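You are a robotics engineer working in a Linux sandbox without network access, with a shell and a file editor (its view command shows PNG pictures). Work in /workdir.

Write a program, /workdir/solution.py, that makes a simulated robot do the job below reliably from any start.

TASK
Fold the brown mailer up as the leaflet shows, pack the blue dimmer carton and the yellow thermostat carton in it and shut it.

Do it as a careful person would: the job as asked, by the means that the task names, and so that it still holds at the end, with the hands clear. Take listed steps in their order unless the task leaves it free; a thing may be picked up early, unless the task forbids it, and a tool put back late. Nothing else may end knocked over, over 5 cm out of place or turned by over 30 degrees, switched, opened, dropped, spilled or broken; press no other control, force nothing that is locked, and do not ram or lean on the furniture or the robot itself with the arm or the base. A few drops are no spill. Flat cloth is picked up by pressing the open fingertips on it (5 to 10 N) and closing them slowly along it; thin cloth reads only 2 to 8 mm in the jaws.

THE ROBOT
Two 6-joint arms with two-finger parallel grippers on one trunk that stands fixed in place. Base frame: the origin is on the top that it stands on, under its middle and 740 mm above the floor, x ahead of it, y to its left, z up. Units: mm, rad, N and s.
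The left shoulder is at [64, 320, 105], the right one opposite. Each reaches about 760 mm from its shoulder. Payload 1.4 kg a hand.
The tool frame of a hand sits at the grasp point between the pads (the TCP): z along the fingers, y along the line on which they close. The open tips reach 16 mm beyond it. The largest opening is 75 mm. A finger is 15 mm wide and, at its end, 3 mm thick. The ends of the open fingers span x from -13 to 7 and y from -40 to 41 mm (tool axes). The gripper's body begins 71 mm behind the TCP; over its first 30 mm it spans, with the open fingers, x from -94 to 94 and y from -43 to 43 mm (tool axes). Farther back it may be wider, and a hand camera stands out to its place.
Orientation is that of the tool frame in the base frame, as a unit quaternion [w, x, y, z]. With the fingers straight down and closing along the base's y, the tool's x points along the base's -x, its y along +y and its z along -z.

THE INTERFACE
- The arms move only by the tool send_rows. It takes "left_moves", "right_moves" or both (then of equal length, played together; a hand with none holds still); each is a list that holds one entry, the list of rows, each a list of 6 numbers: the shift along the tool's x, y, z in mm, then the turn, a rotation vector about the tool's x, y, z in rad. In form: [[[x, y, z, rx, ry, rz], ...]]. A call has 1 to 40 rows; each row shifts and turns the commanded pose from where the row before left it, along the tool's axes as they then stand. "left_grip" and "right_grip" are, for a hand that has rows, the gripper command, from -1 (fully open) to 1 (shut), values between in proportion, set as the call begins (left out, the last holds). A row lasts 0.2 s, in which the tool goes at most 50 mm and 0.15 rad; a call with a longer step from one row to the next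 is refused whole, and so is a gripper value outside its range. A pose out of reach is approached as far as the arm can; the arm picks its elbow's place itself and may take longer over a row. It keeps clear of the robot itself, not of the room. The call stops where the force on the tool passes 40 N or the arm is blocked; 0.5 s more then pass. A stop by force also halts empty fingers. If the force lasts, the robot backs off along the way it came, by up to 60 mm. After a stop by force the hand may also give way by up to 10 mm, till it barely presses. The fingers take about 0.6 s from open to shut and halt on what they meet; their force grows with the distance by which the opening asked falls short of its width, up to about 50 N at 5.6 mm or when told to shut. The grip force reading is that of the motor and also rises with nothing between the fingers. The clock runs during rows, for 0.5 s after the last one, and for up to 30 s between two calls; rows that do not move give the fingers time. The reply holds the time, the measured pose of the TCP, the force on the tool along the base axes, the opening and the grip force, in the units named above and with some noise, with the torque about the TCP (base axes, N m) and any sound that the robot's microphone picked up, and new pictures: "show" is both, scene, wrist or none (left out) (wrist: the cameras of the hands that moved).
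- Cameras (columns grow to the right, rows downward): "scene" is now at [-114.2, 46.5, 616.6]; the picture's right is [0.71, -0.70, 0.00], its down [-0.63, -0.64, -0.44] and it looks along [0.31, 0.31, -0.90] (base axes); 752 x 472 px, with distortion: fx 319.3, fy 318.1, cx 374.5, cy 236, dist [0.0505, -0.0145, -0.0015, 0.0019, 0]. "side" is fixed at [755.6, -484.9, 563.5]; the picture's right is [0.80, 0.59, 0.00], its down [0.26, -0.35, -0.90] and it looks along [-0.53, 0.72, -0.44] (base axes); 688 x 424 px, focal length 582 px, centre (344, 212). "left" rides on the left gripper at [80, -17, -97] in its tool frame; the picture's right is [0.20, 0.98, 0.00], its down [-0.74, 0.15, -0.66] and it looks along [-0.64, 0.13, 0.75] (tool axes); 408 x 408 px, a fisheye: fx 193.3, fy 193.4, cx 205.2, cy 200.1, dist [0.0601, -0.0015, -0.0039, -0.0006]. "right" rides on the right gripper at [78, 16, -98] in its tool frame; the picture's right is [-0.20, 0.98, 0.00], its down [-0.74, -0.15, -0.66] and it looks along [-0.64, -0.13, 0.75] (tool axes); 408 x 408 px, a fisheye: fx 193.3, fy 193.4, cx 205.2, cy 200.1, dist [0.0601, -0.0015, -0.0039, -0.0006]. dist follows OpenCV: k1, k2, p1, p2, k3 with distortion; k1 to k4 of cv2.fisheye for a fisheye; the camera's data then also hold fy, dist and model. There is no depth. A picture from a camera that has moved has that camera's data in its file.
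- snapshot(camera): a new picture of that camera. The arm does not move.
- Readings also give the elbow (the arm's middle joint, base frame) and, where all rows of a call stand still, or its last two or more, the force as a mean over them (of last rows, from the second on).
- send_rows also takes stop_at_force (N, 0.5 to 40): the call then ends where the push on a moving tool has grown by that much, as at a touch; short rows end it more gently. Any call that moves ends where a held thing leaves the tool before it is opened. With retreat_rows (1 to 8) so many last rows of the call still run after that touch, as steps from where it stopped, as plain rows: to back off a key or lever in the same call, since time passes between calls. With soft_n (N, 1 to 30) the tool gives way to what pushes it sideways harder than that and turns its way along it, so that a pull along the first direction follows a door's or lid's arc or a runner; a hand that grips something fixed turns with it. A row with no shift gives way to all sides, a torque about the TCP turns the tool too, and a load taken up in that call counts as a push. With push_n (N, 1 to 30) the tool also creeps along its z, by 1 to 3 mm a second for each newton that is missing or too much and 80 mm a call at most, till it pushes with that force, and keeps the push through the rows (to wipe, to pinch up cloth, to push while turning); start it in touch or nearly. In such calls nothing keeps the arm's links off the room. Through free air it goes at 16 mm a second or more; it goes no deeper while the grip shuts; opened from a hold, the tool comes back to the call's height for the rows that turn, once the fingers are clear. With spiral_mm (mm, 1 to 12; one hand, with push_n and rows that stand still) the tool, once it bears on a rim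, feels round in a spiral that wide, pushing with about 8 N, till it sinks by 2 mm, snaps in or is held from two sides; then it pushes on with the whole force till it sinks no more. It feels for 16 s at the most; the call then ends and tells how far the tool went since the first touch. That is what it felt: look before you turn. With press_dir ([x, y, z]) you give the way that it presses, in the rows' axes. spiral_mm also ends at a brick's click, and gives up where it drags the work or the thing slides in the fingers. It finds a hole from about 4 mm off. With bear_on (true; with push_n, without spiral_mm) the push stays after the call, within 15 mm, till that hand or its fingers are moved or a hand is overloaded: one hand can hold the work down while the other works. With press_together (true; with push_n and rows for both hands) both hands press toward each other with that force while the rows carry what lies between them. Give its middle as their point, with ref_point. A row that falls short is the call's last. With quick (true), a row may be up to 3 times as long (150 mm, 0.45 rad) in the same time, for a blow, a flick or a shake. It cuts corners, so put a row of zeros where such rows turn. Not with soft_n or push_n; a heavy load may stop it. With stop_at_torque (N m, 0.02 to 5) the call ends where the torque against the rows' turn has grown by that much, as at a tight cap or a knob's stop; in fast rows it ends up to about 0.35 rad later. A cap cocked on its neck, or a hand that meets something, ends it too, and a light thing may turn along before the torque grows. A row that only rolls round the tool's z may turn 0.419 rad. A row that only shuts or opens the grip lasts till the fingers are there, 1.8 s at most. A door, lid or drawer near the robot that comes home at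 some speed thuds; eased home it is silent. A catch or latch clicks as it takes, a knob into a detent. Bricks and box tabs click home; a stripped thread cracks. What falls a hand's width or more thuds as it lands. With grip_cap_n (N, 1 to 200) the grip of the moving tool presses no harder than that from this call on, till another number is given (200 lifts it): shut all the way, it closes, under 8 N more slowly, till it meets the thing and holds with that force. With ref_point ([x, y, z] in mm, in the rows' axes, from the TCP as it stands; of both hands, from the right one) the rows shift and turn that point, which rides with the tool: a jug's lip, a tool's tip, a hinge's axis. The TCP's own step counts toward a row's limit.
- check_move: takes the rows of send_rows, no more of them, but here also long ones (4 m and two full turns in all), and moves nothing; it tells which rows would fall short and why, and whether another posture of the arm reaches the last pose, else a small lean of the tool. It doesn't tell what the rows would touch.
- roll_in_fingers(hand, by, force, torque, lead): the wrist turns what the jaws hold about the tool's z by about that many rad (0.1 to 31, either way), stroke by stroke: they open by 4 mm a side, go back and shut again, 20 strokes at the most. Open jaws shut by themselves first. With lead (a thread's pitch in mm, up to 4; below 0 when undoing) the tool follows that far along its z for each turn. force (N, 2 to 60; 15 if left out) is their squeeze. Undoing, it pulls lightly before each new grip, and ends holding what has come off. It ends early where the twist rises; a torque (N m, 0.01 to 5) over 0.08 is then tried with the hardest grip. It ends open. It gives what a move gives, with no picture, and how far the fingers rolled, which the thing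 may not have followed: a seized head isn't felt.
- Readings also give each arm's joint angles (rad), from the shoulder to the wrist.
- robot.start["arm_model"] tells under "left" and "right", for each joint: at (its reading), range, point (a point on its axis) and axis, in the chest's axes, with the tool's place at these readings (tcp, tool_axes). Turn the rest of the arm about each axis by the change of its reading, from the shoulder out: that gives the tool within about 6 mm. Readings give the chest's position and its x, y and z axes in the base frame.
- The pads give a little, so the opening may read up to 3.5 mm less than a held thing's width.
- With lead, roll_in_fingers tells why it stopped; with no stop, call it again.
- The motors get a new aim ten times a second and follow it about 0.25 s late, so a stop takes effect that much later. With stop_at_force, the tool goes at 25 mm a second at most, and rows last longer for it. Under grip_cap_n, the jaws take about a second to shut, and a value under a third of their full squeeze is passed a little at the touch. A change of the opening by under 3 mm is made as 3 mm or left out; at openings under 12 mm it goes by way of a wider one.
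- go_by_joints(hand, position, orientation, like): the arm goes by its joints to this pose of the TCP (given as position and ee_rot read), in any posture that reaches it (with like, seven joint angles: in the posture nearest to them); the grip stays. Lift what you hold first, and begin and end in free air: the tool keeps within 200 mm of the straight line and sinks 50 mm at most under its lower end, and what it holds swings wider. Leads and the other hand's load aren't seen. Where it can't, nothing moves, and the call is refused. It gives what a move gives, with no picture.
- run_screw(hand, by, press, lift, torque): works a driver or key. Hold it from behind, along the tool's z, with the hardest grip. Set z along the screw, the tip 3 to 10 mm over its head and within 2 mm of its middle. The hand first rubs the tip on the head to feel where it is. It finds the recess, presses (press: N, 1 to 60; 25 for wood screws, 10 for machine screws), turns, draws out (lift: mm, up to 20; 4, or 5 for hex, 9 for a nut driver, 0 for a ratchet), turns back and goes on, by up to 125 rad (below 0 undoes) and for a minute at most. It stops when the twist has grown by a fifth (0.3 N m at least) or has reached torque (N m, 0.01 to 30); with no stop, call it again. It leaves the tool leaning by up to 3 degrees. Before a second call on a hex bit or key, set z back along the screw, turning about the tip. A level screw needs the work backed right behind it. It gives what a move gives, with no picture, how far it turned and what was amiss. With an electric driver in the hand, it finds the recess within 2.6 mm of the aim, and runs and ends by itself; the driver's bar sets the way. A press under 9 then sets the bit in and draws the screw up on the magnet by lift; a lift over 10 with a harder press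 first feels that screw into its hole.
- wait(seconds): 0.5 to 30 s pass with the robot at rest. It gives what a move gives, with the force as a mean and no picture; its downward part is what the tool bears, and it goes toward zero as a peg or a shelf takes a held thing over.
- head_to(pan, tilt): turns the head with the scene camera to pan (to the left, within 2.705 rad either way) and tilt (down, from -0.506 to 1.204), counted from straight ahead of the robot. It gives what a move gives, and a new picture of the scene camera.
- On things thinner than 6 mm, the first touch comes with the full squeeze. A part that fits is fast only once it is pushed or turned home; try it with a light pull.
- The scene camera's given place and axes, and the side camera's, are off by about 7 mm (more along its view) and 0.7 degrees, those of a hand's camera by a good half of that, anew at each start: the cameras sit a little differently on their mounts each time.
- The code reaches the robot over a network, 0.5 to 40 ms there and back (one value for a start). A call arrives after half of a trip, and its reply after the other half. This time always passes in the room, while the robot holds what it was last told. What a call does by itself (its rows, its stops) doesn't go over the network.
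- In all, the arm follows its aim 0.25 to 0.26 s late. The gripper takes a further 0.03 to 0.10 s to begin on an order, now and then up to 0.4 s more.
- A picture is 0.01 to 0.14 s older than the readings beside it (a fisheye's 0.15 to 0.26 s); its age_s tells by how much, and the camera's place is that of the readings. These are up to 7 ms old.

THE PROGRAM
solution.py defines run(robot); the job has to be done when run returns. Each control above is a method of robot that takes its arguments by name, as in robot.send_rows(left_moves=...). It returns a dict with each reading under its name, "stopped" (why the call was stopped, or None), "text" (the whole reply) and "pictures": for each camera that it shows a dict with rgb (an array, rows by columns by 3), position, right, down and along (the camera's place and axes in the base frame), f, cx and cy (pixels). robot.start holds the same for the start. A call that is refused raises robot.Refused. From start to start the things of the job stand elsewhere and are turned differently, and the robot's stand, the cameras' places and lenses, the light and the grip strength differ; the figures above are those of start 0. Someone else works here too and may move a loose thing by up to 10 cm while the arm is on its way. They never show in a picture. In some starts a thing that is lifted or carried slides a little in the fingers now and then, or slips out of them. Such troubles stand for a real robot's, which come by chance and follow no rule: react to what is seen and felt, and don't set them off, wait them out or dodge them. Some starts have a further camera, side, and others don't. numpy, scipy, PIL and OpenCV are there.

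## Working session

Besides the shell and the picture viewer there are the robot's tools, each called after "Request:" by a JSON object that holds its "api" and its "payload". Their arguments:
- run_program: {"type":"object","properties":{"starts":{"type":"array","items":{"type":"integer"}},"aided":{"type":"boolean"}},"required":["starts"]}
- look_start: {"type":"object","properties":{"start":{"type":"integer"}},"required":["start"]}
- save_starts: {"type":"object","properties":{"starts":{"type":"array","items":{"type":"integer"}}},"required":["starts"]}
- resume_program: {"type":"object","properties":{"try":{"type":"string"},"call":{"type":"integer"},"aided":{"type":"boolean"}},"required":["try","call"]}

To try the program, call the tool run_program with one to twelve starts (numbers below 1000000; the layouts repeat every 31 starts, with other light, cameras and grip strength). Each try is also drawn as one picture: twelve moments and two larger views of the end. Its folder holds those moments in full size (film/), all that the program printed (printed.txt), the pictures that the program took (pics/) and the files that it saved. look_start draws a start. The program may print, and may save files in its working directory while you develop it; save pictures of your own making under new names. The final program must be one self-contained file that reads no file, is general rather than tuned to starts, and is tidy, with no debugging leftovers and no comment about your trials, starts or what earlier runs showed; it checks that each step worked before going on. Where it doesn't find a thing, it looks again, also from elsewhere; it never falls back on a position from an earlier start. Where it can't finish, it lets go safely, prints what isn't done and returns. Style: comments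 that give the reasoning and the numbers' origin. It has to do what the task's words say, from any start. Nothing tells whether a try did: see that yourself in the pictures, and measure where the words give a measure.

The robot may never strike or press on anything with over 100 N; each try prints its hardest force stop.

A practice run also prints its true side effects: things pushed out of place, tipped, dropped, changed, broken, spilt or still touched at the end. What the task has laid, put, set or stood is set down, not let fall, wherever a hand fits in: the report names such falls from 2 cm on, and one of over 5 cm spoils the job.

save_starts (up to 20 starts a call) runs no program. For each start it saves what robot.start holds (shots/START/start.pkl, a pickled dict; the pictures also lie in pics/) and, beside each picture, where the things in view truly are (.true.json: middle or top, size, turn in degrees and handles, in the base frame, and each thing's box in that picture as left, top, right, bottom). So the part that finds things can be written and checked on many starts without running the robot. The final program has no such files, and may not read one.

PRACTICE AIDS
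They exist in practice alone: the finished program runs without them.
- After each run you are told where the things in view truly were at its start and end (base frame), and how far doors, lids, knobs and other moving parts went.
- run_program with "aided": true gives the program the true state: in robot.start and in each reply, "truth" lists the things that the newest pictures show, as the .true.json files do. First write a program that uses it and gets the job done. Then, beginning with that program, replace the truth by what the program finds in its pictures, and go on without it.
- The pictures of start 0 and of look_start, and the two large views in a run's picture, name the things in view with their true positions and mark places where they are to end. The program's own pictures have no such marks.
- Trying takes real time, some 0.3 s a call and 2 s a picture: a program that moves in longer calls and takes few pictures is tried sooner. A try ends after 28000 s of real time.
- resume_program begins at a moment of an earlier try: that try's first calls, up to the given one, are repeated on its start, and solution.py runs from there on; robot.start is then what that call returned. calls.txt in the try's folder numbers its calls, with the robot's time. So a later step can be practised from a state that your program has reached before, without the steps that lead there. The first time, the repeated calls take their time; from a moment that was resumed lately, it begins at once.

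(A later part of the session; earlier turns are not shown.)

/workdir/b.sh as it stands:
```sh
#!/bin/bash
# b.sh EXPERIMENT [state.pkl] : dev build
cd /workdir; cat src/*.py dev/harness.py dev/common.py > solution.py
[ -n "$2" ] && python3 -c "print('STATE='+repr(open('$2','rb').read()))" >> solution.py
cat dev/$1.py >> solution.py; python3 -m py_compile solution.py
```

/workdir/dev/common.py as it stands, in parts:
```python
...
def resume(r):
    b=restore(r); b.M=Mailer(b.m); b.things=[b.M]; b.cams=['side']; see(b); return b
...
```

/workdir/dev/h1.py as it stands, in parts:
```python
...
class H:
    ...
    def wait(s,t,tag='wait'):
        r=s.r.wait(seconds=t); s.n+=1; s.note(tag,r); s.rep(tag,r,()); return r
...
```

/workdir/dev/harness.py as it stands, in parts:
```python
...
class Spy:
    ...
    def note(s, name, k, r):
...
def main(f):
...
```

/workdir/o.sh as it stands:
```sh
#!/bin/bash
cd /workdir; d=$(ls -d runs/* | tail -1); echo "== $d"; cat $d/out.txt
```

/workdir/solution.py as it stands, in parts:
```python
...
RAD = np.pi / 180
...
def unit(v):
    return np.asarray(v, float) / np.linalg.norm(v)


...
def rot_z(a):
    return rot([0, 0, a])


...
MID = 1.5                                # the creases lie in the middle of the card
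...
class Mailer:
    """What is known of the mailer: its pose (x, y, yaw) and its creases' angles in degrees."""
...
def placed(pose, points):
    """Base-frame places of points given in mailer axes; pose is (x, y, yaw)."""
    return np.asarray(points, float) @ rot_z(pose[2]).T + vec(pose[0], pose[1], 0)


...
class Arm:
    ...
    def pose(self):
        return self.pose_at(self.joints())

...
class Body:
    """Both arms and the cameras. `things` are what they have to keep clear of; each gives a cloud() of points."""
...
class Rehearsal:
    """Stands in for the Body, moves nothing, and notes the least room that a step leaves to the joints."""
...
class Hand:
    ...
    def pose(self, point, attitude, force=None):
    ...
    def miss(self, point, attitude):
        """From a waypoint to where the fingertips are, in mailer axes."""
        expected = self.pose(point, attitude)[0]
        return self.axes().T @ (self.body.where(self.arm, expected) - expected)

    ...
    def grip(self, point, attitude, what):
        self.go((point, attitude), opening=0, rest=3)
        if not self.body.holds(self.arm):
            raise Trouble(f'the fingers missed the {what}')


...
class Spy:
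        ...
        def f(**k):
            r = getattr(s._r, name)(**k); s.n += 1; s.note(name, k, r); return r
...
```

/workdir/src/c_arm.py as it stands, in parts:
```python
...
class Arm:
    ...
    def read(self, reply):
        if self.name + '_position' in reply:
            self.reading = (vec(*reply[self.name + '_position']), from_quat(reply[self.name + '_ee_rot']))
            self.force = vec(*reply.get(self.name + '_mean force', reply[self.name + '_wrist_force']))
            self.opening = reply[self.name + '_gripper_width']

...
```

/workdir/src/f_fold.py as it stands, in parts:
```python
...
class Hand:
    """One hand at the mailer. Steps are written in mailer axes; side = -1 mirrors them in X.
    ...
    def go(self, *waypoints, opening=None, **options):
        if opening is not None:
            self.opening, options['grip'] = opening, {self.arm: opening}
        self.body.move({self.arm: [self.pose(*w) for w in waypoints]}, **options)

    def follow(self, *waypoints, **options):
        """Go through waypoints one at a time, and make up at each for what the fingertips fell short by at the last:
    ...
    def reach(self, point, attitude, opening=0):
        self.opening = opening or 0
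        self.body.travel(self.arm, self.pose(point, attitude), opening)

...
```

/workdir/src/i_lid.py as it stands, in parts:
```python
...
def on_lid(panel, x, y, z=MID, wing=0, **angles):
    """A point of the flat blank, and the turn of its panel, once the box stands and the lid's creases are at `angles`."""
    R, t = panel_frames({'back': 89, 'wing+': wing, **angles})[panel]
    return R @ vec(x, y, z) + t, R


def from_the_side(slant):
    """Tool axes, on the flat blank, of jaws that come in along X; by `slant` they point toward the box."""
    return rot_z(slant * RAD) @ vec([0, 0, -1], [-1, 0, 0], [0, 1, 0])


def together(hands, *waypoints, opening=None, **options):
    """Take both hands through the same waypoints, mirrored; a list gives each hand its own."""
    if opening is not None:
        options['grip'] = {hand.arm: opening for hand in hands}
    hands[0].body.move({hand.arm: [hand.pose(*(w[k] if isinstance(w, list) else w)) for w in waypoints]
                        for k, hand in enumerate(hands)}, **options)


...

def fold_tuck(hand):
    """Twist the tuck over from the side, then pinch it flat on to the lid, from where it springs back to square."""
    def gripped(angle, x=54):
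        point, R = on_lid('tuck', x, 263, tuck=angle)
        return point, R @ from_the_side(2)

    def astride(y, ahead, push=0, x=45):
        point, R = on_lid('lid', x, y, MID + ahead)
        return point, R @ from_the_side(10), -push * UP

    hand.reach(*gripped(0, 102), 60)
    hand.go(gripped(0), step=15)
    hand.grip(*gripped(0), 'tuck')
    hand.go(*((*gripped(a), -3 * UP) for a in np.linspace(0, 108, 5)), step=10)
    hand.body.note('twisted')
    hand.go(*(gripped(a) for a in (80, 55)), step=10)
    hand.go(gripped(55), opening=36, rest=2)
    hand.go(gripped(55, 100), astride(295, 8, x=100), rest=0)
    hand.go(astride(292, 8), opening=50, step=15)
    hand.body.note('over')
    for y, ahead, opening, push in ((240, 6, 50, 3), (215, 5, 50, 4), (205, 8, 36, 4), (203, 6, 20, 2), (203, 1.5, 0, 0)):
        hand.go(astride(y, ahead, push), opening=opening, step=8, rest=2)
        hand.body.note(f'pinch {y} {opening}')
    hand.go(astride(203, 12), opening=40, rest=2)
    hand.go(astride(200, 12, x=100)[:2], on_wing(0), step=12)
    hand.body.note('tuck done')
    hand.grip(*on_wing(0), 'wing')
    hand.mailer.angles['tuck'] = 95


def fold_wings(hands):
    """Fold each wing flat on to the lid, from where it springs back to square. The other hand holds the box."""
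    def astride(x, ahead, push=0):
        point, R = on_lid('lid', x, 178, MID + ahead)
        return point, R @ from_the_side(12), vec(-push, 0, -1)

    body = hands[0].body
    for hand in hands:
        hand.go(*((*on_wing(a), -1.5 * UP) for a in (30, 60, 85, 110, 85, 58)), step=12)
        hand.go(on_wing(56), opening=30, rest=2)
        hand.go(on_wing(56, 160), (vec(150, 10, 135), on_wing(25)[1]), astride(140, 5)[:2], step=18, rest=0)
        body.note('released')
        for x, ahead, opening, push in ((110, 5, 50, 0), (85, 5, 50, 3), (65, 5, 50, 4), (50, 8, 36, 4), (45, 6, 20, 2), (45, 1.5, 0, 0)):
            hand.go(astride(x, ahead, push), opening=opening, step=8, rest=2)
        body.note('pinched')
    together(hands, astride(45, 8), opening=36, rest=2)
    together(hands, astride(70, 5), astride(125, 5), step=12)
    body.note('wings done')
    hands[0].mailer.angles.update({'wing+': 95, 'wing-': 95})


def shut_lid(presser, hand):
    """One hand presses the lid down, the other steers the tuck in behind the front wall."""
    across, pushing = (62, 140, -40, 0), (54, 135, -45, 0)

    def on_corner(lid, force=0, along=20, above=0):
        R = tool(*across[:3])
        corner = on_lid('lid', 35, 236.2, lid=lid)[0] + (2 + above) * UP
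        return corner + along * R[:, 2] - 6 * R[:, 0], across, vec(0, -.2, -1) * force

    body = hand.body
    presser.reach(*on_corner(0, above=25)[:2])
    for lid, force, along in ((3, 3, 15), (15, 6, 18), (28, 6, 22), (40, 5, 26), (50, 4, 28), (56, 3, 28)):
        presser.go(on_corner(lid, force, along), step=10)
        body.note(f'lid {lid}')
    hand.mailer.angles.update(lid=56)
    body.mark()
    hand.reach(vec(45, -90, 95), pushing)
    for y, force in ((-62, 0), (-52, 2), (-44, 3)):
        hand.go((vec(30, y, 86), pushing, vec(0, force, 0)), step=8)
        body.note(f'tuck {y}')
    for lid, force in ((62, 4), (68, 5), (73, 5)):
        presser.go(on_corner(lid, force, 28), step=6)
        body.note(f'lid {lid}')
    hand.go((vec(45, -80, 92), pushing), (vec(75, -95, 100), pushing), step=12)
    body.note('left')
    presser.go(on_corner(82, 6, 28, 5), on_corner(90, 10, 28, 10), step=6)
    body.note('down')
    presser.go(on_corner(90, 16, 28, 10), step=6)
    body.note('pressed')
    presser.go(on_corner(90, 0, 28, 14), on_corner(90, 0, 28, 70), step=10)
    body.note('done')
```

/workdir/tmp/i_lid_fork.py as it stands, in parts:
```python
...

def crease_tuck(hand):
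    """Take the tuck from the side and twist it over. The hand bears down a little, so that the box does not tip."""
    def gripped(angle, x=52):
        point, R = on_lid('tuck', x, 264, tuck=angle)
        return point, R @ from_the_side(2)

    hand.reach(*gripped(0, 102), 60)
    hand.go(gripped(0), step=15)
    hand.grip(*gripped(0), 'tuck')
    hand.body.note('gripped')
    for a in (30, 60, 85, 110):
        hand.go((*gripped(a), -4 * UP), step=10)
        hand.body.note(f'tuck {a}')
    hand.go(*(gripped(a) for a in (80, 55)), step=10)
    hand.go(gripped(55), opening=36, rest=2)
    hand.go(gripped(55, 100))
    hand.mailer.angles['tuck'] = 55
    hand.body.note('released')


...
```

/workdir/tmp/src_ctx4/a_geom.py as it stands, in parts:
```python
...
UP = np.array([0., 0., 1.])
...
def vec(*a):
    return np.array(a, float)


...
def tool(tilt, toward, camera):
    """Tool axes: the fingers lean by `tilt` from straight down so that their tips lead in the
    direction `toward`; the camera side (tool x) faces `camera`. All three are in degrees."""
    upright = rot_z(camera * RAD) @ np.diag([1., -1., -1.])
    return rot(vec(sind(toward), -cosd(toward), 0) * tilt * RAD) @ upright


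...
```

```bash
cd /workdir; ./o.sh | sed -E 's/ (l|r)(be|fe|iw|ow|wt)=[0-9]+//g' | cut -c1-230; CROP=290,130,520,340 python3 dev/sheet.py L side 1 999 290 1950
```

```text
== runs/070_start8
463 twisted: l [-105.8   60.   118.2] e[-0.8 -1.1 -2.3] F[-0.7  0.1 -0.3] w2 r [ 50.3  42.3 173.7] e[-2.9  7.1 18.8] F[ 0.4 -0.3  5.1] w2 | M[298.0, -8.0] -91.0 t0 bw=89 fw=89 rlw=2 tf=109
469 over: l [-104.9   60.   118.3] e[-0.9 -1.1 -2.2] F[-1.6  0.3  1. ] w2 r [ 40.5  56.9 227.5] e[-4.5  1.8 -7.1] F[0.3 1.5 0.1] w50 | M[298.0, -7.0] -91.0 t0 bw=90 fw=89 rlw=2 tf=55
472 pinch 240 50: l [-104.9   60.   118.2] e[-0.9 -1.1 -2.3] F[-0.8  0.3 -0.2] w2 r [ 40.7  57.7 180.6] e[-7.   2.6 12.4] F[-0.  -2.4  3.4] w50 | M[298.0, -7.0] -91.0 t0 bw=90 fw=89 rlw=2 tf=104
475 pinch 215 50: l [-104.9   60.   118. ] e[-0.9 -1.1 -2.4] F[-1.2  0.2 -0.1] w2 r [ 40.9  55.1 151.7] e[-7.9  0.7 13. ] F[1.1 0.6 5.5] w50 | M[298.0, -7.0] -91.0 t0 bw=90 fw=89 rlw=2 tf=138
478 pinch 205 36: l [-105.1   62.2  118.2] e[-1.2 -0.7 -2.3] F[-0.8  0.6  0.1] w2 r [ 40.5  55.2 151.9] e[-8.3  5.2 22.9] F[1.3 1.6 9.6] w37 | M[298.0, -8.0] -90.0 t2 bw=90 fw=89 rlw=10 tf=144
481 pinch 203 20: l [-105.4   59.9  118.1] e[-1.4 -0.2 -2.4] F[-0.7  0.3 -0.1] w2 r [ 39.6  53.9 152.6] e[-7.2  0.6 16.3] F[ 2.1 -0.4  6.2] w18 | M[299.0, -7.0] -91.0 t0 bw=90 fw=89 rlw=15 tf=156
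484 pinch 203 0: l [-104.4   62.   118.2] e[-1.4 -0.1 -2.3] F[-0.9  0.2  0.2] w2 r [ 40.7  60.5 153.3] e[-5.2 -0.5  7.8] F[ 0.5 -2.1  4.3] w7 | M[297.0, -6.0] -91.0 t2 bw=90 fw=89 l=2 rlw=7 tf=172
488 tuck done: l [-105.    60.3  118.3] e[-1.1 -0.6 -2.2] F[-1.2  0.3 -1.4] w2 r [100.8  58.8 117. ] e[-3.2  1.6 -3.4] F[2.2 2.7 1.8] w40 | M[300.0, -8.0] -90.0 t0 bw=90 fw=89 rlw=3 tf=92
494 released: l [-105.8   56.5  117.7] e[-5.1  6.2 -2.8] F[-1.   1.3  0.4] w2 r [139.5  62.1 114.5] e[-3.5 -0.2 -6.1] F[-4.3 -5.8 -1.9] w30 | M[302.0, 0.0] -95.0 t0 bw=90 fw=90 llw=6 rlw=44 tf=91
502 pinched: l [-105.4   56.   117.8] e[-4.7  5.7 -2.7] F[-1.3  2.1  0.1] w2 r [ 45.9  57.1 111.2] e[-3.4 -1.4 -4.6] F[2.1 0.4 0.4] w7 | M[302.0, 0.0] -95.0 t0 bw=90 fw=90 llw=6 rlw=172 tf=91
507 released: l [-136.6   46.2  119.5] e[ 1.3 -5.2 -1.1] F[ 5.1 -6.5 -0.8] w30 r [ 46.1  60.3 110.7] e[-1.9 -0.4 -5.1] F[ 1.5  1.6 -0.3] w7 | M[298.0, -3.0] -93.0 t1 bw=90 fw=90 llw=44 rlw=172 tf=91
515 pinched: l [-42.8  58.3 116.8] e[-0.7 -1.7  1.3] F[-0.8 -3.   0.1] w7 r [ 47.1  57.9 110.7] e[-3.  -2.  -5.1] F[2.1 1.1 0.3] w7 | M[297.0, -3.0] -91.0 t0 bw=90 fw=90 llw=172 l=-2 rlw=172 tf=91
519 wings done: l [-126.8   44.8  113.6] e[-0.4 -2.9 -2.2] F[ 1.4 -2.2 -0.9] w37 r [122.8  44.1 109.5] e[-3.5  0.9 -6.7] F[-1.6 -2.4 -0.8] w36 | M[308.0, -8.0] -90.0 t0 bw=90 fw=90 llw=91 rlw=104 tf=91
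STATE 520
524 lid 3: l [-126.9   44.9  113.7] e[-0.5 -2.8 -2.1] F[ 1.8 -1.6 -0.1] w37 r [ 17.8  70.4 182. ] e[-12.3  16.5  29.6] F[ 2.4 -3.1  0.9] w0 | M[308.0, -8.0] -90.0 t0 bw=90 fw=90 llw=91 rlw=104 tf=91
527 lid 15: l [-126.9   45.1  113.8] e[-0.5 -2.6 -1.9] F[ 1.4 -2.   0.4] w37 r [ 16.9  49.3 179.6] e[-21.1  30.9  56.3] F[2.3 1.2 9.2] w0 | M[308.0, -8.0] -90.0 t0 bw=91 fw=90 llw=91 l=9 rlw=103 tf=91
530 lid 28: l [-121.9   43.1  113.8] e[-0.5 -2.6 -1.9] F[ 1.2 -1.6 -1. ] w37 r [ 17.2  26.3 173.5] e[-24.8  31.2  60.7] F[ 1.9  0.5 10.3] w0 | M[310.0, -3.0] -90.0 t0 bw=91 fw=90 llw=91 l=20 rlw=103 tf=91
533 lid 40: l [-122.6   40.1  113.8] e[-0.4 -2.5 -1.9] F[ 1.4 -2.2 -0.4] w37 r [ 21.   -5.  124.9] e[-16.4  13.   18.7] F[0.4 1.3 1.8] w0 | M[311.0, -3.0] -91.0 t0 bw=91 fw=90 llw=91 l=52 rlw=103 tf=90
536 lid 50: l [-124.6   43.   113.9] e[-0.4 -2.5 -1.8] F[ 0.7 -2.9 -0.1] w37 r [ 20.4 -13.9 110.2] e[-10.9   9.8  10.4] F[-0.9  2.8  2.4] w0 | M[308.0, -5.0] -91.0 t0 bw=91 fw=90 llw=91 l=63 rlw=103 tf=90
539 lid 56: l [-124.7   44.   113.9] e[-0.4 -2.5 -1.8] F[ 0.7 -1.5  0. ] w37 r [ 20.2 -16.3 106.9] e[-7.8  9.6  8.2] F[-0.4  3.   2.6] w0 | M[307.0, -5.0] -91.0 t0 bw=91 fw=90 llw=91 l=66 rlw=103 tf=90
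STATE 540
544 tuck -62: l [-30.9 -65.2  83.1] e[-1.9 -2.7 -2.9] F[-0.2  0.6 -0.6] w0 r [ 20.4 -16.1 106.7] e[-7.9  9.3  8. ] F[-0.9  1.8  1.3] w0 | M[307.0, -5.0] -92.0 t0 bw=91 fw=90 llw=91 l=66 rlw=103 tf=90
547 tuck -52: l [-26.3 -56.4  90.5] e[ 2.2 -7.2 -1.8] F[-0.4 -2.3  0.1] w0 r [ 20.6 -19.2 106.6] e[-8.4  8.8  7.9] F[-1.5  2.   2.3] w0 | M[311.0, -6.0] -95.0 t0 bw=91 fw=90 llw=91 l=67 rlw=103 tf=94
550 tuck -44: l [-25.7 -55.7  93.4] e[ 1.3 -5.7 -2.4] F[-0.1 -1.2  0.2] w0 r [ 21.5 -27.3 106.6] e[-9.3  7.8  7.9] F[-1.2  2.5  2.6] w0 | M[321.0, -9.0] -101.0 t0 bw=91 fw=90 llw=91 l=69 rlw=103 tf=92
553 lid 62: l [-25.7 -55.7  93.4] e[ 1.3 -5.7 -2.4] F[ 0.1 -1.8  0.1] w0 r [ 23.  -38.9  91.2] e[-11.    7.1  10.3] F[0.1 0.9 3.1] w0 | M[321.0, -9.0] -101.0 t0 bw=91 fw=90 llw=91 l=79 rlw=103 tf=79
556 lid 68: l [-25.7 -55.6  93.4] e[ 1.3 -5.6 -2.4] F[ 0.4 -0.4  0.1] w0 r [ 22.  -44.   83.3] e[-18.4  10.3  20.7] F[-3.3  0.8  3.8] w0 | M[321.0, -9.0] -101.0 t0 bw=91 fw=91 llw=91 l=84 rlw=103 tf=69
559 lid 73: l [-25.8 -55.6  93.5] e[ 1.2 -5.6 -2.3] F[ 1.1 -0.8  0.3] w0 r [ 17.6 -45.3  82. ] e[-23.9  12.3  28.3] F[-0.4  0.4  6.2] w0 | M[321.0, -9.0] -101.0 t0 bw=91 fw=91 llw=91 l=84 rlw=103 tf=67
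562 left: l [ -58.2 -120.7  101.4] e[0.5 0.4 1.4] F[-1.3  3.7  1.8] w0 r [ 17.6 -45.4  81.9] e[-23.9  12.2  28.2] F[0.5 1.  5.7] w0 | M[321.0, -9.0] -101.0 t0 bw=91 fw=91 llw=91 l=84 rlw=103 tf=67
565 down: l [ -57.9 -120.9  101.2] e[0.8 0.1 1.2] F[-1.4  2.8  2. ] w0 r [  9.7 -48.6  73.7] e[-55.8  26.9  68.8] F[ 1.2  1.5 11. ] w0 | M[321.0, -9.0] -101.0 t0 bw=91 fw=91 llw=91 l=86 rlw=103 tf=54
568 pressed: l [ -57.8 -121.   101.2] e[0.8 0.1 1.2] F[-0.7  3.   0.1] w0 r [  9.8 -48.2  74. ] e[-56.4  27.7  69.9] F[-0.4 -0.1 12.1] w0 | M[321.0, -9.0] -101.0 t0 bw=91 fw=91 llw=91 l=86 rlw=103 tf=53
571 done: l [ -57.8 -121.1  101.1] e[ 0.8 -0.1  1.1] F[-0.6  3.2  0.7] w0 r [ 14.8 -47.2 123.2] e[-4.   0.7 -7.4] F[-0.7  1.  -1.1] w0 | M[321.0, -9.0] -101.0 t0 bw=91 fw=91 llw=91 l=64 rlw=103 tf=72
576 end: l [-434.9  -86.7  107.8] e[-0.2 -1.  -2.2] F[ 0.8 -0.6 -0.4] w75 r [ 357.  -177.8  108.6] e[-2.3  5.3 -1.4] F[-2.1  1.6  1.7] w75 | M[368.0, -21.0] -83.0 t0 bw=91 fw=91 llw=91 l=53 rlw=103 tf=72
STATE 577
calls 577 t 760.3 cpu 1
30
```

View /workdir/tmp/s.png

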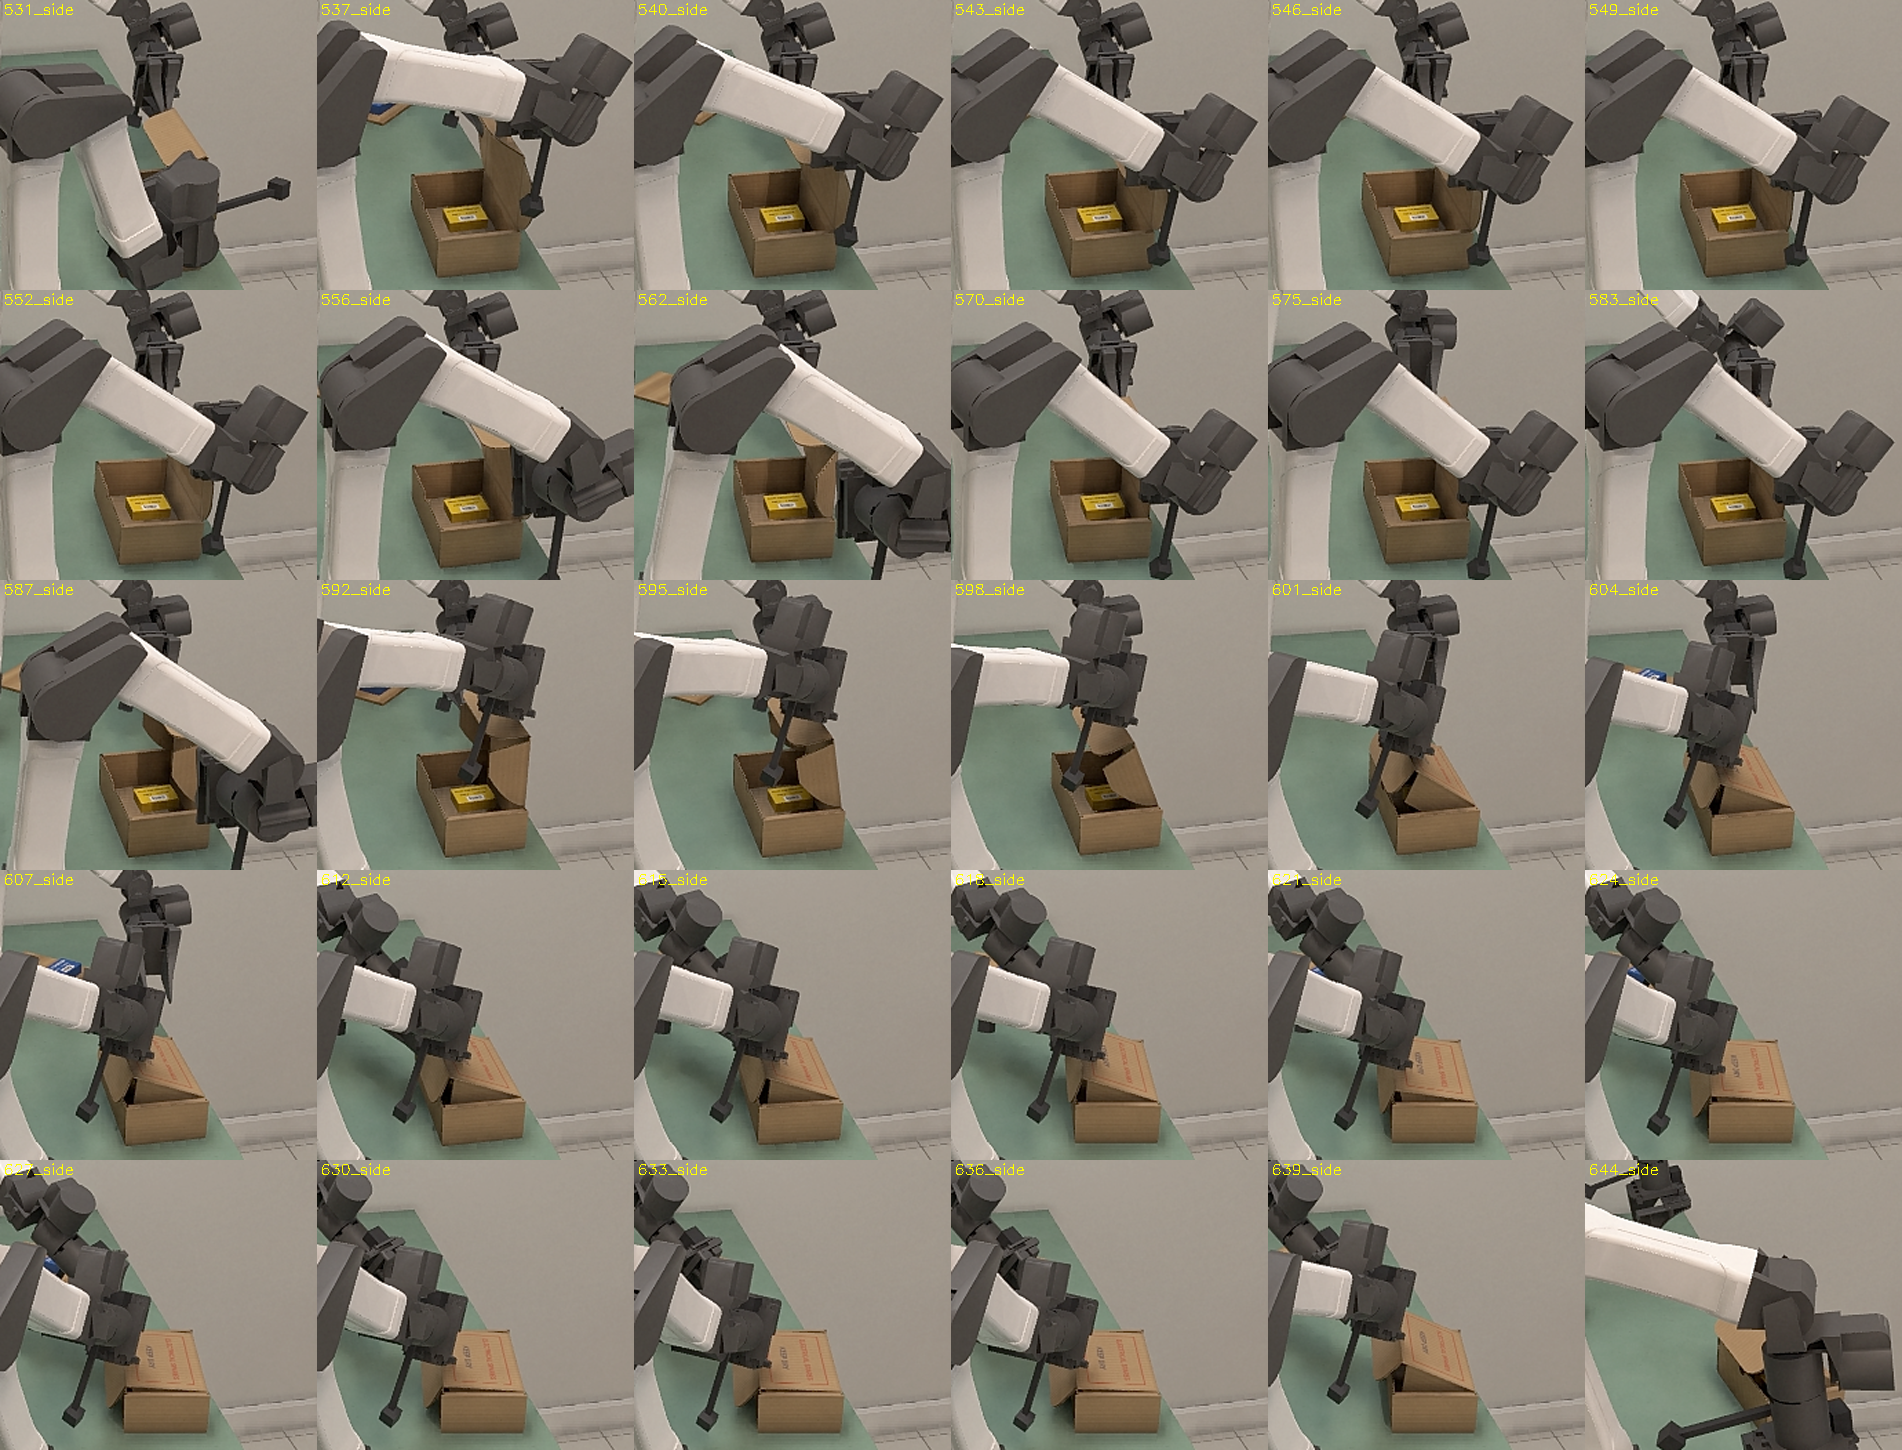

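```bash
cd /workdir; python3 - <<'E'
s=open('src/i_lid.py').read()
a=s.index('def shut_lid(')
s=s[:a]+'''def shut_lid(presser, hand):
    """One hand presses the lid down, the other steers the tuck in behind the front wall."""
    across, pushing, upright = (62, 140, -40, 0), (54, 135, -45, 0), (15, 180, -90, 0)
    R = tool(*across[:3])

    def on_corner(lid, above=0):
        """The fingers' straight edge lies across the lid's corner; from 53 degrees on it is their tip that bears."""
        if lid < 53:
            point = on_lid('lid', 45, 236.2, 0, lid=lid)[0] + (15 + lid / 4) * R[:, 2]
        else:
            point = on_lid('lid', 26, 215.5, 0, lid=lid)[0]
        return point - 6 * R[:, 0] + above * UP

    body = hand.body
    presser.reach(on_corner(0, 25), across)
    for lid, force in ((3, 3), (15, 5), (26, 5), (36, 4), (44, 2)):
        presser.go((on_corner(lid), across, vec(0, -.45, -1) * force), step=10)
        body.note(f'lid {lid}')
    load = vec(0, -.6, -1.3)
    lag = presser.follow(*((on_corner(a), across, load) for a in (48, 54, 54)), step=8)
    hand.mailer.angles.update(lid=55)
    body.mark()
    hand.reach(vec(25, -88, 100), pushing)
    for y, force in ((-62, 0), (-50, 2), (-41, 2.5)):
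        hand.go((vec(5, y, 89), pushing, vec(0, force, 0)), step=8)
        body.note(f'tuck {y}')
    for lid, y, z in ((61, -43, 82), (68, -47, 78), (72, -53, 78)):
        together((presser, hand), [(on_corner(lid) + lag, across, load * 1.2), (vec(5, y, z), pushing, vec(0, 2.5, 0))], step=5)
        body.note(f'lid {lid}')
    hand.go((vec(25, -80, 85), pushing), (vec(65, -95, 100), pushing), step=12)
    body.note('left')
    presser.go((on_corner(82), across, -3 * UP), (on_corner(90), across, -5 * UP), step=6)
    body.note('down')
    presser.go((on_corner(90), across, -9 * UP), step=6)
    body.note('pressed')
    body.mark()
    presser.go((on_corner(90), across), (on_corner(90, 70), across), step=10)
    body.note('done')
'''
open('src/i_lid.py','w').write(s)
E
cat > dev/x8.py <<'E'
def ex(r):
    b=resume(r); L,R=b.arms; b.cams=['side']; real=type(r._r).__name__!='Fake'; b.who='lr'
    if not real: b.M.angles={}
    b.M.angles.update(back=89,front=89,lid=0,tuck=91,**{k+s:90 for k in('outer','top','inner','front ear','back ear','wing') for s in '+-'})
    H=[Hand(b,R,b.M,1),Hand(b,L,b.M,-1)]
    shut_lid(*H); r.wait(seconds=10); b.note('end'); b.mark()
run=main(ex)
E
./b.sh x8 runs/070_start8/state520.pkl; for x in 270 317; do N=3 python3 tmp/dry.py 8 $x -7 -91 | tail -5; grep LOADED tmp/out.txt; done
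```

```text
STATE 580
calls 580 t 0.0 cpu 0

STATE 580
calls 580 t 0.0 cpu 0
```

Request:
{"api": "resume_program", "payload": {"try": "070_start8", "call": 520, "aided": true}}

```text
start 8: the program ran to its end; ended at 760 s after 63 calls; force stops 0; side effects: none; picture: runs/071_start8/film.png
truly, at the start (base frame, mm): brown mailer middle [219.0, 135.0, 2.0], turned 94.0 degrees; blue dimmer carton middle [252.0, 468.0, 19.0], turned 48.0 degrees; brown mailer inside top [215.0, 135.0, 3.0], turned 94.0 degrees; yellow thermostat carton middle [185.0, 528.0, 17.0], turned 48.0 degrees; order board middle [220.0, 497.0, 4.0], turned 48.0 degrees; brown mailer left inner wall middle [233.0, -59.0, 2.0], turned to 0.0 degrees (shut 90.0, open 0.0); brown mailer left wall top middle [230.0, -25.0, 2.0], turned to 0.0 degrees (shut 90.0, open 0.0); brown mailer left front ear middle [316.0, 25.0, 2.0], turned to -0.0 degrees (shut 90.0, open 0.0); brown mailer left outer wall middle [228.0, 10.0, 2.0], turned to -0.0 degrees (shut 90.0, open 0.0); brown mailer right inner wall middle [205.0, 328.0, 2.0], turned to 0.0 degrees (shut 90.0, open 0.0); brown mailer right wall top middle [207.0, 294.0, 2.0], turned to 0.0 degrees (shut 90.0, open 0.0); brown mailer left back ear middle [138.0, 12.0, 2.0], turned to 0.0 degrees (shut 90.0, open 0.0); brown mailer right back ear middle [122.0, 244.0, 2.0], turned to 0.0 degrees (shut 90.0, open 0.0); brown mailer right outer wall middle [210.0, 259.0, 2.0], turned to -0.0 degrees (shut 90.0, open 0.0)
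truly, at the end (base frame, mm): brown mailer middle [315.0, 0.0, 2.0], turned -100.0 degrees; blue dimmer carton middle [255.0, 470.0, 19.0], turned 47.0 degrees; brown mailer lid middle [317.0, -1.0, 78.0], turned to 75.7 degrees (shut 90.0, open 0.0); brown mailer tuck flap middle [261.0, 10.0, 62.0], turned to 100.5 degrees (shut 90.0, open 0.0); brown mailer right lid wing middle [297.0, -75.0, 56.0], turned to 103.1 degrees (shut 90.0, open 0.0); brown mailer right wall top middle [299.0, -89.0, 65.0], turned to 90.2 degrees (shut 90.0, open 0.0); brown mailer front wall middle [257.0, 11.0, 33.0], turned to 89.2 degrees (shut 90.0, open 0.0); brown mailer right front ear middle [266.0, -83.0, 32.0], turned to 89.5 degrees (shut 90.0, open 0.0); brown mailer right inner wall middle [299.0, -85.0, 34.0], turned to 89.1 degrees (shut 90.0, open 0.0); brown mailer right outer wall middle [298.0, -92.0, 33.0], turned to 89.6 degrees (shut 90.0, open 0.0); brown mailer left lid wing middle [326.0, 81.0, 55.0], turned to 90.8 degrees (shut 90.0, open 0.0); brown mailer left wall top middle [332.0, 88.0, 65.0], turned to 84.6 degrees (shut 90.0, open 0.0); brown mailer back wall middle [373.0, -11.0, 33.0], turned to 91.2 degrees (shut 90.0, open 0.0); brown mailer left outer wall middle [332.0, 92.0, 33.0], turned to 89.6 degrees (shut 90.0, open 0.0); mailer leaflet middle [-212.0, 138.0, 133.0], turned 97.0 degrees; order board middle [224.0, 505.0, 4.0], turned 47.0 degrees
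truly, parts that move: brown mailer left inner wall turns from 90 (shut) to 0 (open) degrees: 0 at the start, 0 to 94.7 on the way, 94.7 at the end; brown mailer left wall top turns from 90 (shut) to 0 (open) degrees: 0 at the start, 0 to 84.8 on the way, 84.6 at the end; brown mailer left front ear turns from 90 (shut) to 0 (open) degrees: -0 at the start, -0 to -0 on the way, -0 at the end; brown mailer left outer wall turns from 90 (shut) to 0 (open) degrees: -0 at the start, -0 to 89.6 on the way, 89.6 at the end; brown mailer right inner wall turns from 90 (shut) to 0 (open) degrees: 0 at the start, 0 to 89.1 on the way, 89.1 at the end; brown mailer right wall top turns from 90 (shut) to 0 (open) degrees: 0 at the start, 0 to 90.5 on the way, 90.2 at the end; brown mailer left back ear turns from 90 (shut) to 0 (open) degrees: 0 at the start, 0 to 0 on the way, 0 at the end; brown mailer right back ear turns from 90 (shut) to 0 (open) degrees: 0 at the start, 0 to 0 on the way, 0 at the end
```

```bash
cd /workdir; ./o.sh | sed -E 's/ (l|r)(be|fe|iw|ow|wt)=[0-9]+//g' | cut -c1-230; CROP=320,190,490,330 python3 dev/sheet.py L side 1 999 260 1950
```

```text
== runs/071_start8
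525 lid 3: l [-126.1   44.6  113.6] e[-0.7 -3.1 -2.1] F[ 1.8 -1.9  0. ] w37 r [ 28.8  72.5 182.6] e[-10.7  20.4  34.2] F[1.3 1.5 6.6] w0 | M[308.0, -7.0] -90.0 t1 bw=90 fw=90 llw=91 rlw=104 tf=91
528 lid 15: l [-125.1   44.8  113.7] e[-0.7 -2.9 -2. ] F[ 0.1 -1.9  0.1] w37 r [ 28.4  51.9 180.9] e[-16.4  33.2  54.2] F[2.1 0.9 8.7] w0 | M[308.0, -6.0] -90.0 t0 bw=90 fw=90 llw=91 l=8 rlw=103 tf=91
531 lid 26: l [-120.1   43.8  113.7] e[-0.7 -2.9 -2. ] F[ 1.2 -2.2 -0.3] w37 r [ 28.6  30.7 176.1] e[-20.5  31.7  57.5] F[2.4 0.9 9.3] w0 | M[309.0, -1.0] -90.0 t0 bw=91 fw=90 llw=91 l=18 rlw=103 tf=91
534 lid 36: l [-115.1   40.8  113.7] e[-0.7 -2.9 -2. ] F[ 1.1 -1.4  0.6] w37 r [ 33.4  -1.3 138. ] e[-16.9  12.5  21.6] F[-0.1  0.1  1.8] w0 | M[312.0, 4.0] -90.0 t0 bw=91 fw=90 llw=91 l=46 rlw=103 tf=90
537 lid 44: l [-115.1   40.9  113.7] e[-0.7 -2.8 -2. ] F[ 1.3 -0.5 -0.4] w37 r [ 35.3  -7.  129.5] e[-7.8  7.2  6. ] F[ 0.7  0.5 -0.3] w0 | M[312.0, 4.0] -90.0 t0 bw=91 fw=90 llw=91 l=51 rlw=103 tf=90
540 follow [ 24.6  -5.3 136.1] lag [ 1.5 -0.4  6.3]: l [-115.1   41.9  113.8] e[-0.7 -2.8 -1.9] F[ 1.  -2.6 -0.4] w37 r [ 34.7  -7.7 128.2] e[-5.7  7.   4.4] F[-2.7  7.1  4.2] w0 | M[311.0, 4.0] -90.0 t0 bw=91 fw=90 llw=91 l=52 rl
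543 follow [ 23.8 -11.9 127.3] lag [ 2.6 -0.8  6.7]: l [-117.6   41.8  113.8] e[-0.6 -2.9 -1.9] F[ 1.2 -2.3 -0.1] w37 r [ 33.8  -9.2 126.7] e[-7.   7.1  5.3] F[0.6 1.9 4.3] w0 | M[307.0, 3.0] -92.0 t0 bw=91 fw=90 llw=91 l=53 rlw=1
546 follow [ 23.8 -11.9 127.3] lag [ 3.6 -1.2  6.7]: l [-118.6   41.8  113.8] e[-0.6 -2.9 -1.9] F[ 0.8 -1.8 -0.9] w37 r [ 33.   -9.3 127.3] e[-7.9  7.4  5.5] F[-1.9  2.   2.3] w0 | M[307.0, 2.0] -92.0 t0 bw=91 fw=90 llw=91 l=53 rl
STATE 547
551 tuck -62: l [ -8.2 -65.8  85.5] e[-3.2 -3.8 -3.5] F[-1.1 -0.8 -0.4] w0 r [ 33.1  -9.5 127.1] e[-7.9  7.2  5.2] F[-2.   2.5  1.3] w0 | M[307.0, 2.0] -92.0 t0 bw=91 fw=90 llw=91 l=53 rlw=103 tf=95
554 tuck -50: l [ -5.4 -49.   92.5] e[-0.1 -7.  -2.7] F[ 0.  -2.   0.1] w0 r [ 33.3  -9.9 127. ] e[-8.   7.1  5.1] F[-1.4  3.   1.8] w0 | M[308.0, 2.0] -93.0 t0 bw=91 fw=90 llw=91 l=53 rlw=103 tf=110
557 tuck -41: l [ -4.2 -45.4  92.8] e[ 0.5 -9.  -4.3] F[-1.  -2.7 -0.2] w0 r [ 32.3 -11.2 127. ] e[-8.3  6.8  5.2] F[-1.2  1.8  0.9] w0 | M[313.0, -1.0] -99.0 t0 bw=91 fw=90 llw=91 l=53 rlw=103 tf=115
560 lid 61: l [ -1.7 -48.2  86.5] e[ 0.7 -7.9 -3.6] F[-0.9 -1.6  1.8] w0 r [ 28.4 -18.6 120.2] e[-7.  11.6 10. ] F[0.1 1.9 2.7] w0 | M[315.0, 0.0] -100.0 t0 bw=91 fw=90 llw=91 l=59 rlw=103 tf=115
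563 lid 68: l [ -2.1 -50.7  82.1] e[-0.3 -6.4 -3.9] F[-0.7 -0.2  1.2] w0 r [ 28.1 -23.2 111.8] e[-8.2 12.1 11.6] F[0.7 2.8 2.7] w0 | M[315.0, 0.0] -100.0 t0 bw=91 fw=90 llw=91 l=65 rlw=103 tf=115
566 lid 72: l [ -1.2 -55.3  81.3] e[-0.2 -4.9 -4.6] F[0.3 1.  0.5] w0 r [ 27.6 -27.5 104.8] e[-9.1 10.3 10.6] F[-0.4  2.1  2.5] w0 | M[315.0, 0.0] -100.0 t0 bw=91 fw=90 llw=91 l=70 rlw=103 tf=108
569 left: l [ -50.2 -112.2  101.9] e[ 1.5 -0.8  1.9] F[-0.   1.2 -0.4] w0 r [ 27.5 -27.6 104.7] e[-9.2 10.1 10.5] F[0.7 1.8 3.2] w0 | M[315.0, 0.0] -100.0 t0 bw=91 fw=90 llw=91 l=70 rlw=103 tf=103
572 down: l [ -50.2 -112.2  101.8] e[ 1.5 -0.8  1.8] F[0.9 0.9 0.6] w0 r [ 23.  -33.9  70.3] e[-28.4  13.8  34.4] F[ 1.7 -0.4  6.3] w0 | M[315.0, 0.0] -100.0 t0 bw=91 fw=89 llw=91 l=91 rlw=103
575 pressed: l [ -50.3 -112.3  101.7] e[ 1.5 -1.   1.7] F[ 1.6 -0.  -0.3] w0 r [ 24.  -34.6  68.3] e[-49.7  23.5  58.9] F[ 0.7 -1.   8.7] w0 | M[315.0, 0.0] -100.0 t0 bw=91 fw=89 llw=91 l=91 rlw=103
STATE 576
579 done: l [ -50.4 -112.3  101.6] e[ 1.3 -1.   1.6] F[-0.1  0.9  0.4] w0 r [ 20.5 -31.9 133.3] e[-3.3 -0.4 -9.6] F[ 0.1  2.2 -5. ] w0 | M[315.0, 0.0] -100.0 t0 bw=91 fw=89 llw=91 l=76 rlw=103 tf=100
582 end: l [ -50.4 -112.3  101.6] e[ 1.3 -1.   1.6] F[-0.1  0.9  0.4] w0 r [ 20.5 -31.9 133.3] e[-3.3 -0.4 -9.6] F[ 0.1  2.2 -5. ] w0 | M[315.0, 0.0] -100.0 t0 bw=91 fw=89 llw=91 l=76 rlw=103 tf=100
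STATE 583
calls 583 t 760.2 cpu 1
19
```

View /workdir/tmp/s.png

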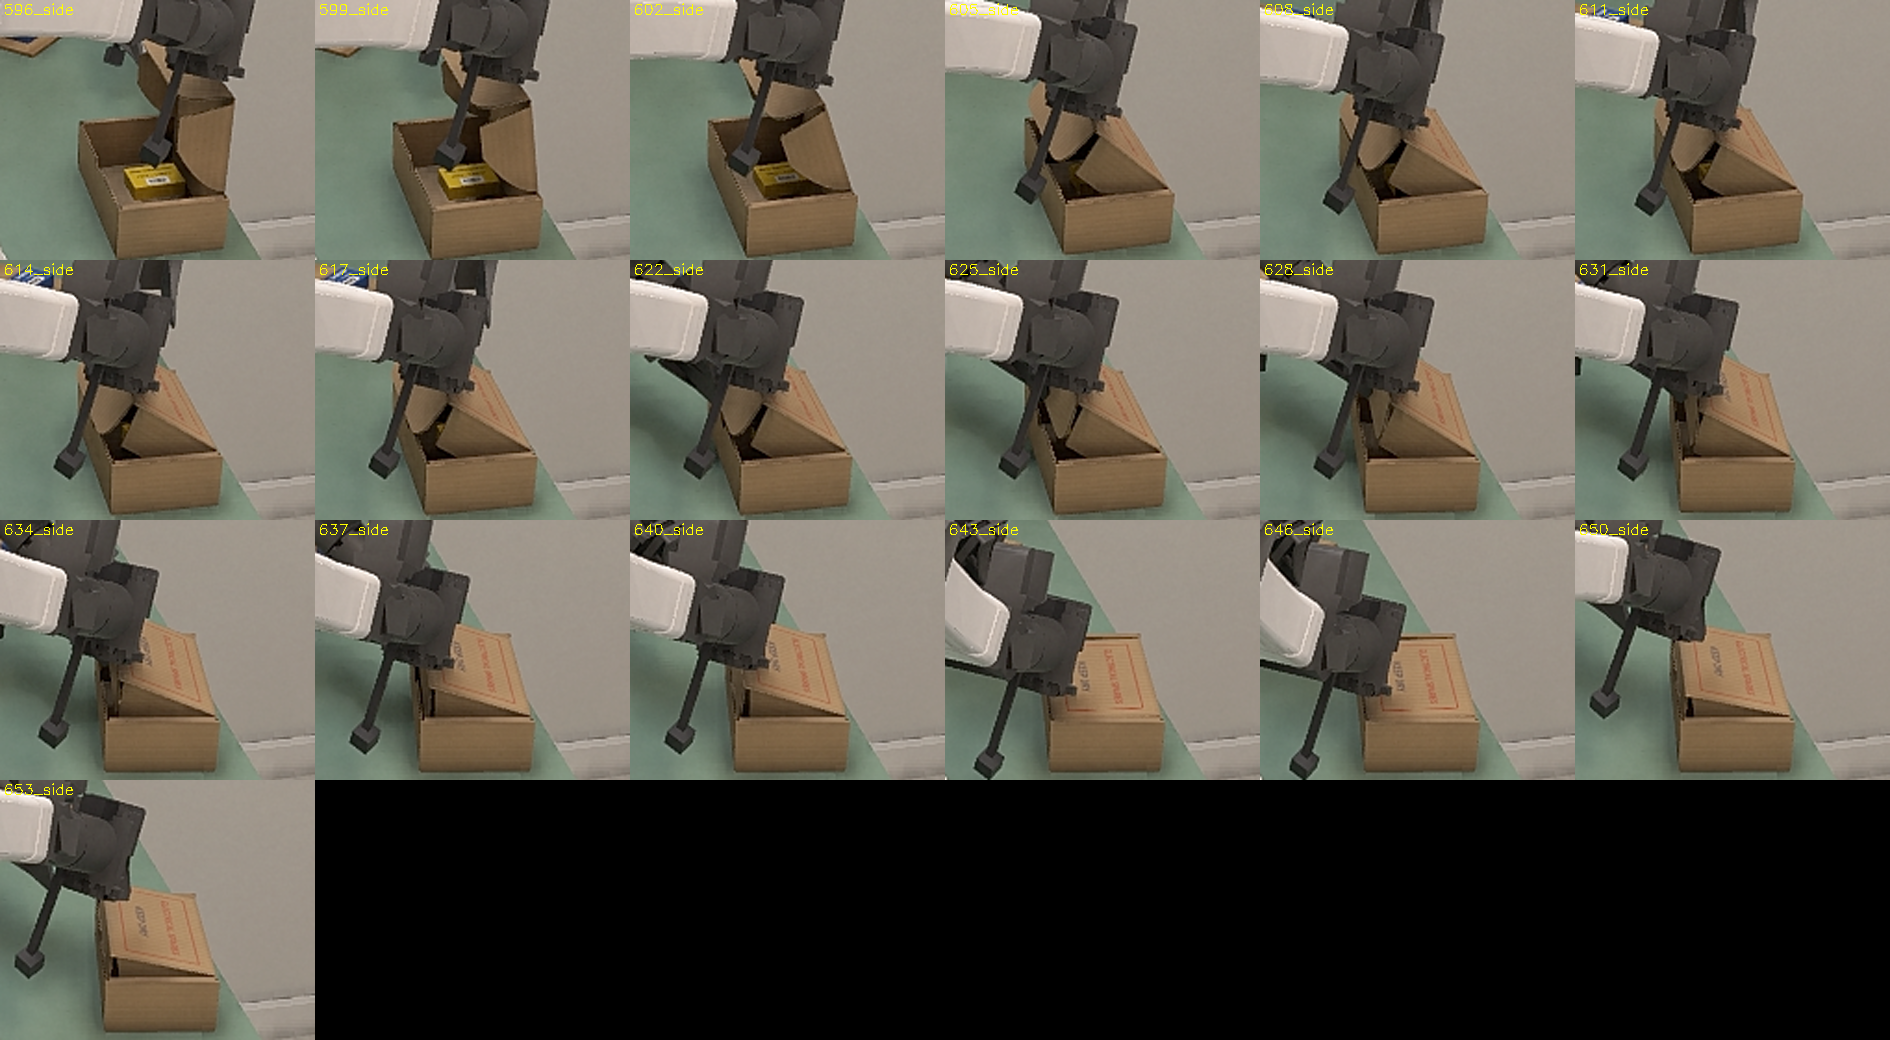

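```bash
cd /workdir; python3 - <<'E'
s=open('src/i_lid.py').read()
a=s.index('def fold_tuck(');b=s.index('def fold_wings(')
s=s[:a]+'''def crease_tuck(hand):
    """Twist the tuck over from the side. It is left half open: only its spring against the front wall keeps the lid shut."""
    def gripped(angle, x=54):
        point, R = on_lid('tuck', x, 263, tuck=angle)
        return point, R @ from_the_side(2)

    hand.reach(*gripped(0, 102), 60)
    hand.go(gripped(0), step=15)
    hand.grip(*gripped(0), 'tuck')
    hand.go(*((*gripped(a), -3 * UP) for a in np.linspace(0, 108, 5)), step=10)
    hand.body.note('twisted')
    hand.go(*(gripped(a) for a in (80, 55)), step=10)
    hand.go(gripped(55), opening=36, rest=2)
    hand.go(gripped(55, 100))
    hand.mailer.angles['tuck'] = 55


'''+s[b:]
a=s.index('def shut_lid(')
s=s[:a]+'''def shut_lid(presser, hand):
    """One hand presses the lid down, the other steers the tuck in behind the front wall."""
    across, steep, pushing = (62, 140, -40, 0), (32, 175, -40, 0), (54, 140, -40, 0)

    def on_corner(lid, above=0):
        """The fingers' straight edge lies across the lid's corner."""
        R = tool(*across[:3])
        return on_lid('lid', 25, 236.2, 0, lid=lid)[0] + (15 + lid / 4) * R[:, 2] - 6 * R[:, 0] + above * UP, across

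    def on_top(lid, radius, force=0, drag=0):
        point, R = on_lid('lid', 3, 122 + radius, -4, lid=lid)
        return point, steep, R[:, 2] * force + vec(0, -drag, 0)

    def on_tuck(lid, tuck, radius, force=0, outside=6):
        point, R = on_lid('tuck', 0, 236.2 + radius, MID - outside, lid=lid, tuck=tuck)
        return point, pushing, unit(R[:, 2] - .25 * R[:, 1]) * force

    body = hand.body
    presser.reach(*on_corner(0, 25))
    for lid, force in ((3, 3), (15, 5), (26, 5), (36, 4), (42, 2)):
        presser.go((*on_corner(lid), vec(0, -.55, -1) * force), step=10)
        body.note(f'lid {lid}')
    presser.go(on_top(48, 85, 1.5), step=8)
    lag = presser.follow(on_top(50, 62, 3), on_top(52, 62, 3), step=8)
    hand.mailer.angles.update(lid=52)
    body.mark()
    hand.reach(*on_tuck(52, 55, 42, outside=25)[:2])

    def both(lid, tuck, radius, force, drag):
        point, attitude, load = on_top(lid, 62, 3 + drag / 2, drag)
        together((presser, hand), [(point + lag, attitude, load), on_tuck(lid, tuck, radius, force)], step=6)
        body.note(f'lid {lid} tuck {tuck} {hand.miss(*on_tuck(lid, tuck, radius)[:2])}')

    for step in ((52, 58, 42, 1, 0), (52, 75, 42, 2, 0), (52, 90, 42, 3, .5), (53, 104, 42, 4, 1), (55, 115, 42, 4.5, 1.5),
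                 (62, 114, 38, 4.5, 1.5), (69, 110, 28, 4.5, 1.5)):
        both(*step)
    hand.go((vec(15, -80, 85), pushing), (vec(65, -95, 100), pushing), step=12)
    body.note('left')
    presser.go(on_top(80, 75, 5), on_top(90, 95, 8), on_top(90, 100, 12), step=6)
    body.note('pressed')
    body.mark()
    point = on_top(90, 100)[0]
    presser.go((point, steep), (point + 60 * UP, steep), step=10)
    body.note('done')
'''
open('src/i_lid.py','w').write(s)
E
sed -i 's/tuck=91/tuck=52/' dev/x8.py
cat > tmp/reh.py <<'E'
import sys,pickle,numpy as np
sys.path.insert(0,'/workdir'); import os; os.chdir('/workdir/tmp')
import solution as S
from solution import *
class R0: start=pickle.load(open('../shots/8/start.pkl','rb'))
b=Body(R0)
def box(x,y=0,yaw=-90,**a):
    M=Mailer((x,y,yaw*RAD)); M.angles.update(back=89,front=89,**{k+s:90 for k in('outer','top','inner','front ear','back ear') for s in '+-'}); M.angles.update(a); return M
def rehearse(f,M):
    h=Rehearsal(b); L,R=b.arms; f(h,M,Hand(h,R,M,1),Hand(h,L,M,-1)); return round(h.room,2),h.tightest[0].name,(rot_z(-M.pose[2])@(h.tightest[1][0]-placed(M.pose,[0,0,0]))).round()
E
./b.sh x8 runs/069_start8/state538.pkl; for x in 270 324; do N=3 python3 tmp/dry.py 8 $x -7 -91 | tail -5; grep LOADED tmp/out.txt; done
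cd tmp; python3 -c "
from reh import *
for x in (260,290,320): print(rehearse(lambda h,M,A,B:shut_lid(A,B),box(x)))"
```

```text
STATE 596
calls 596 t 0.0 cpu 0

STATE 596
calls 596 t 0.0 cpu 0

(np.float64(-0.03), 'right', array([ 16., -18.,  79.]))
(np.float64(-0.05), 'right', array([ 15., -19.,  79.]))
(np.float64(-0.06), 'right', array([ 14., -19.,  79.]))
```

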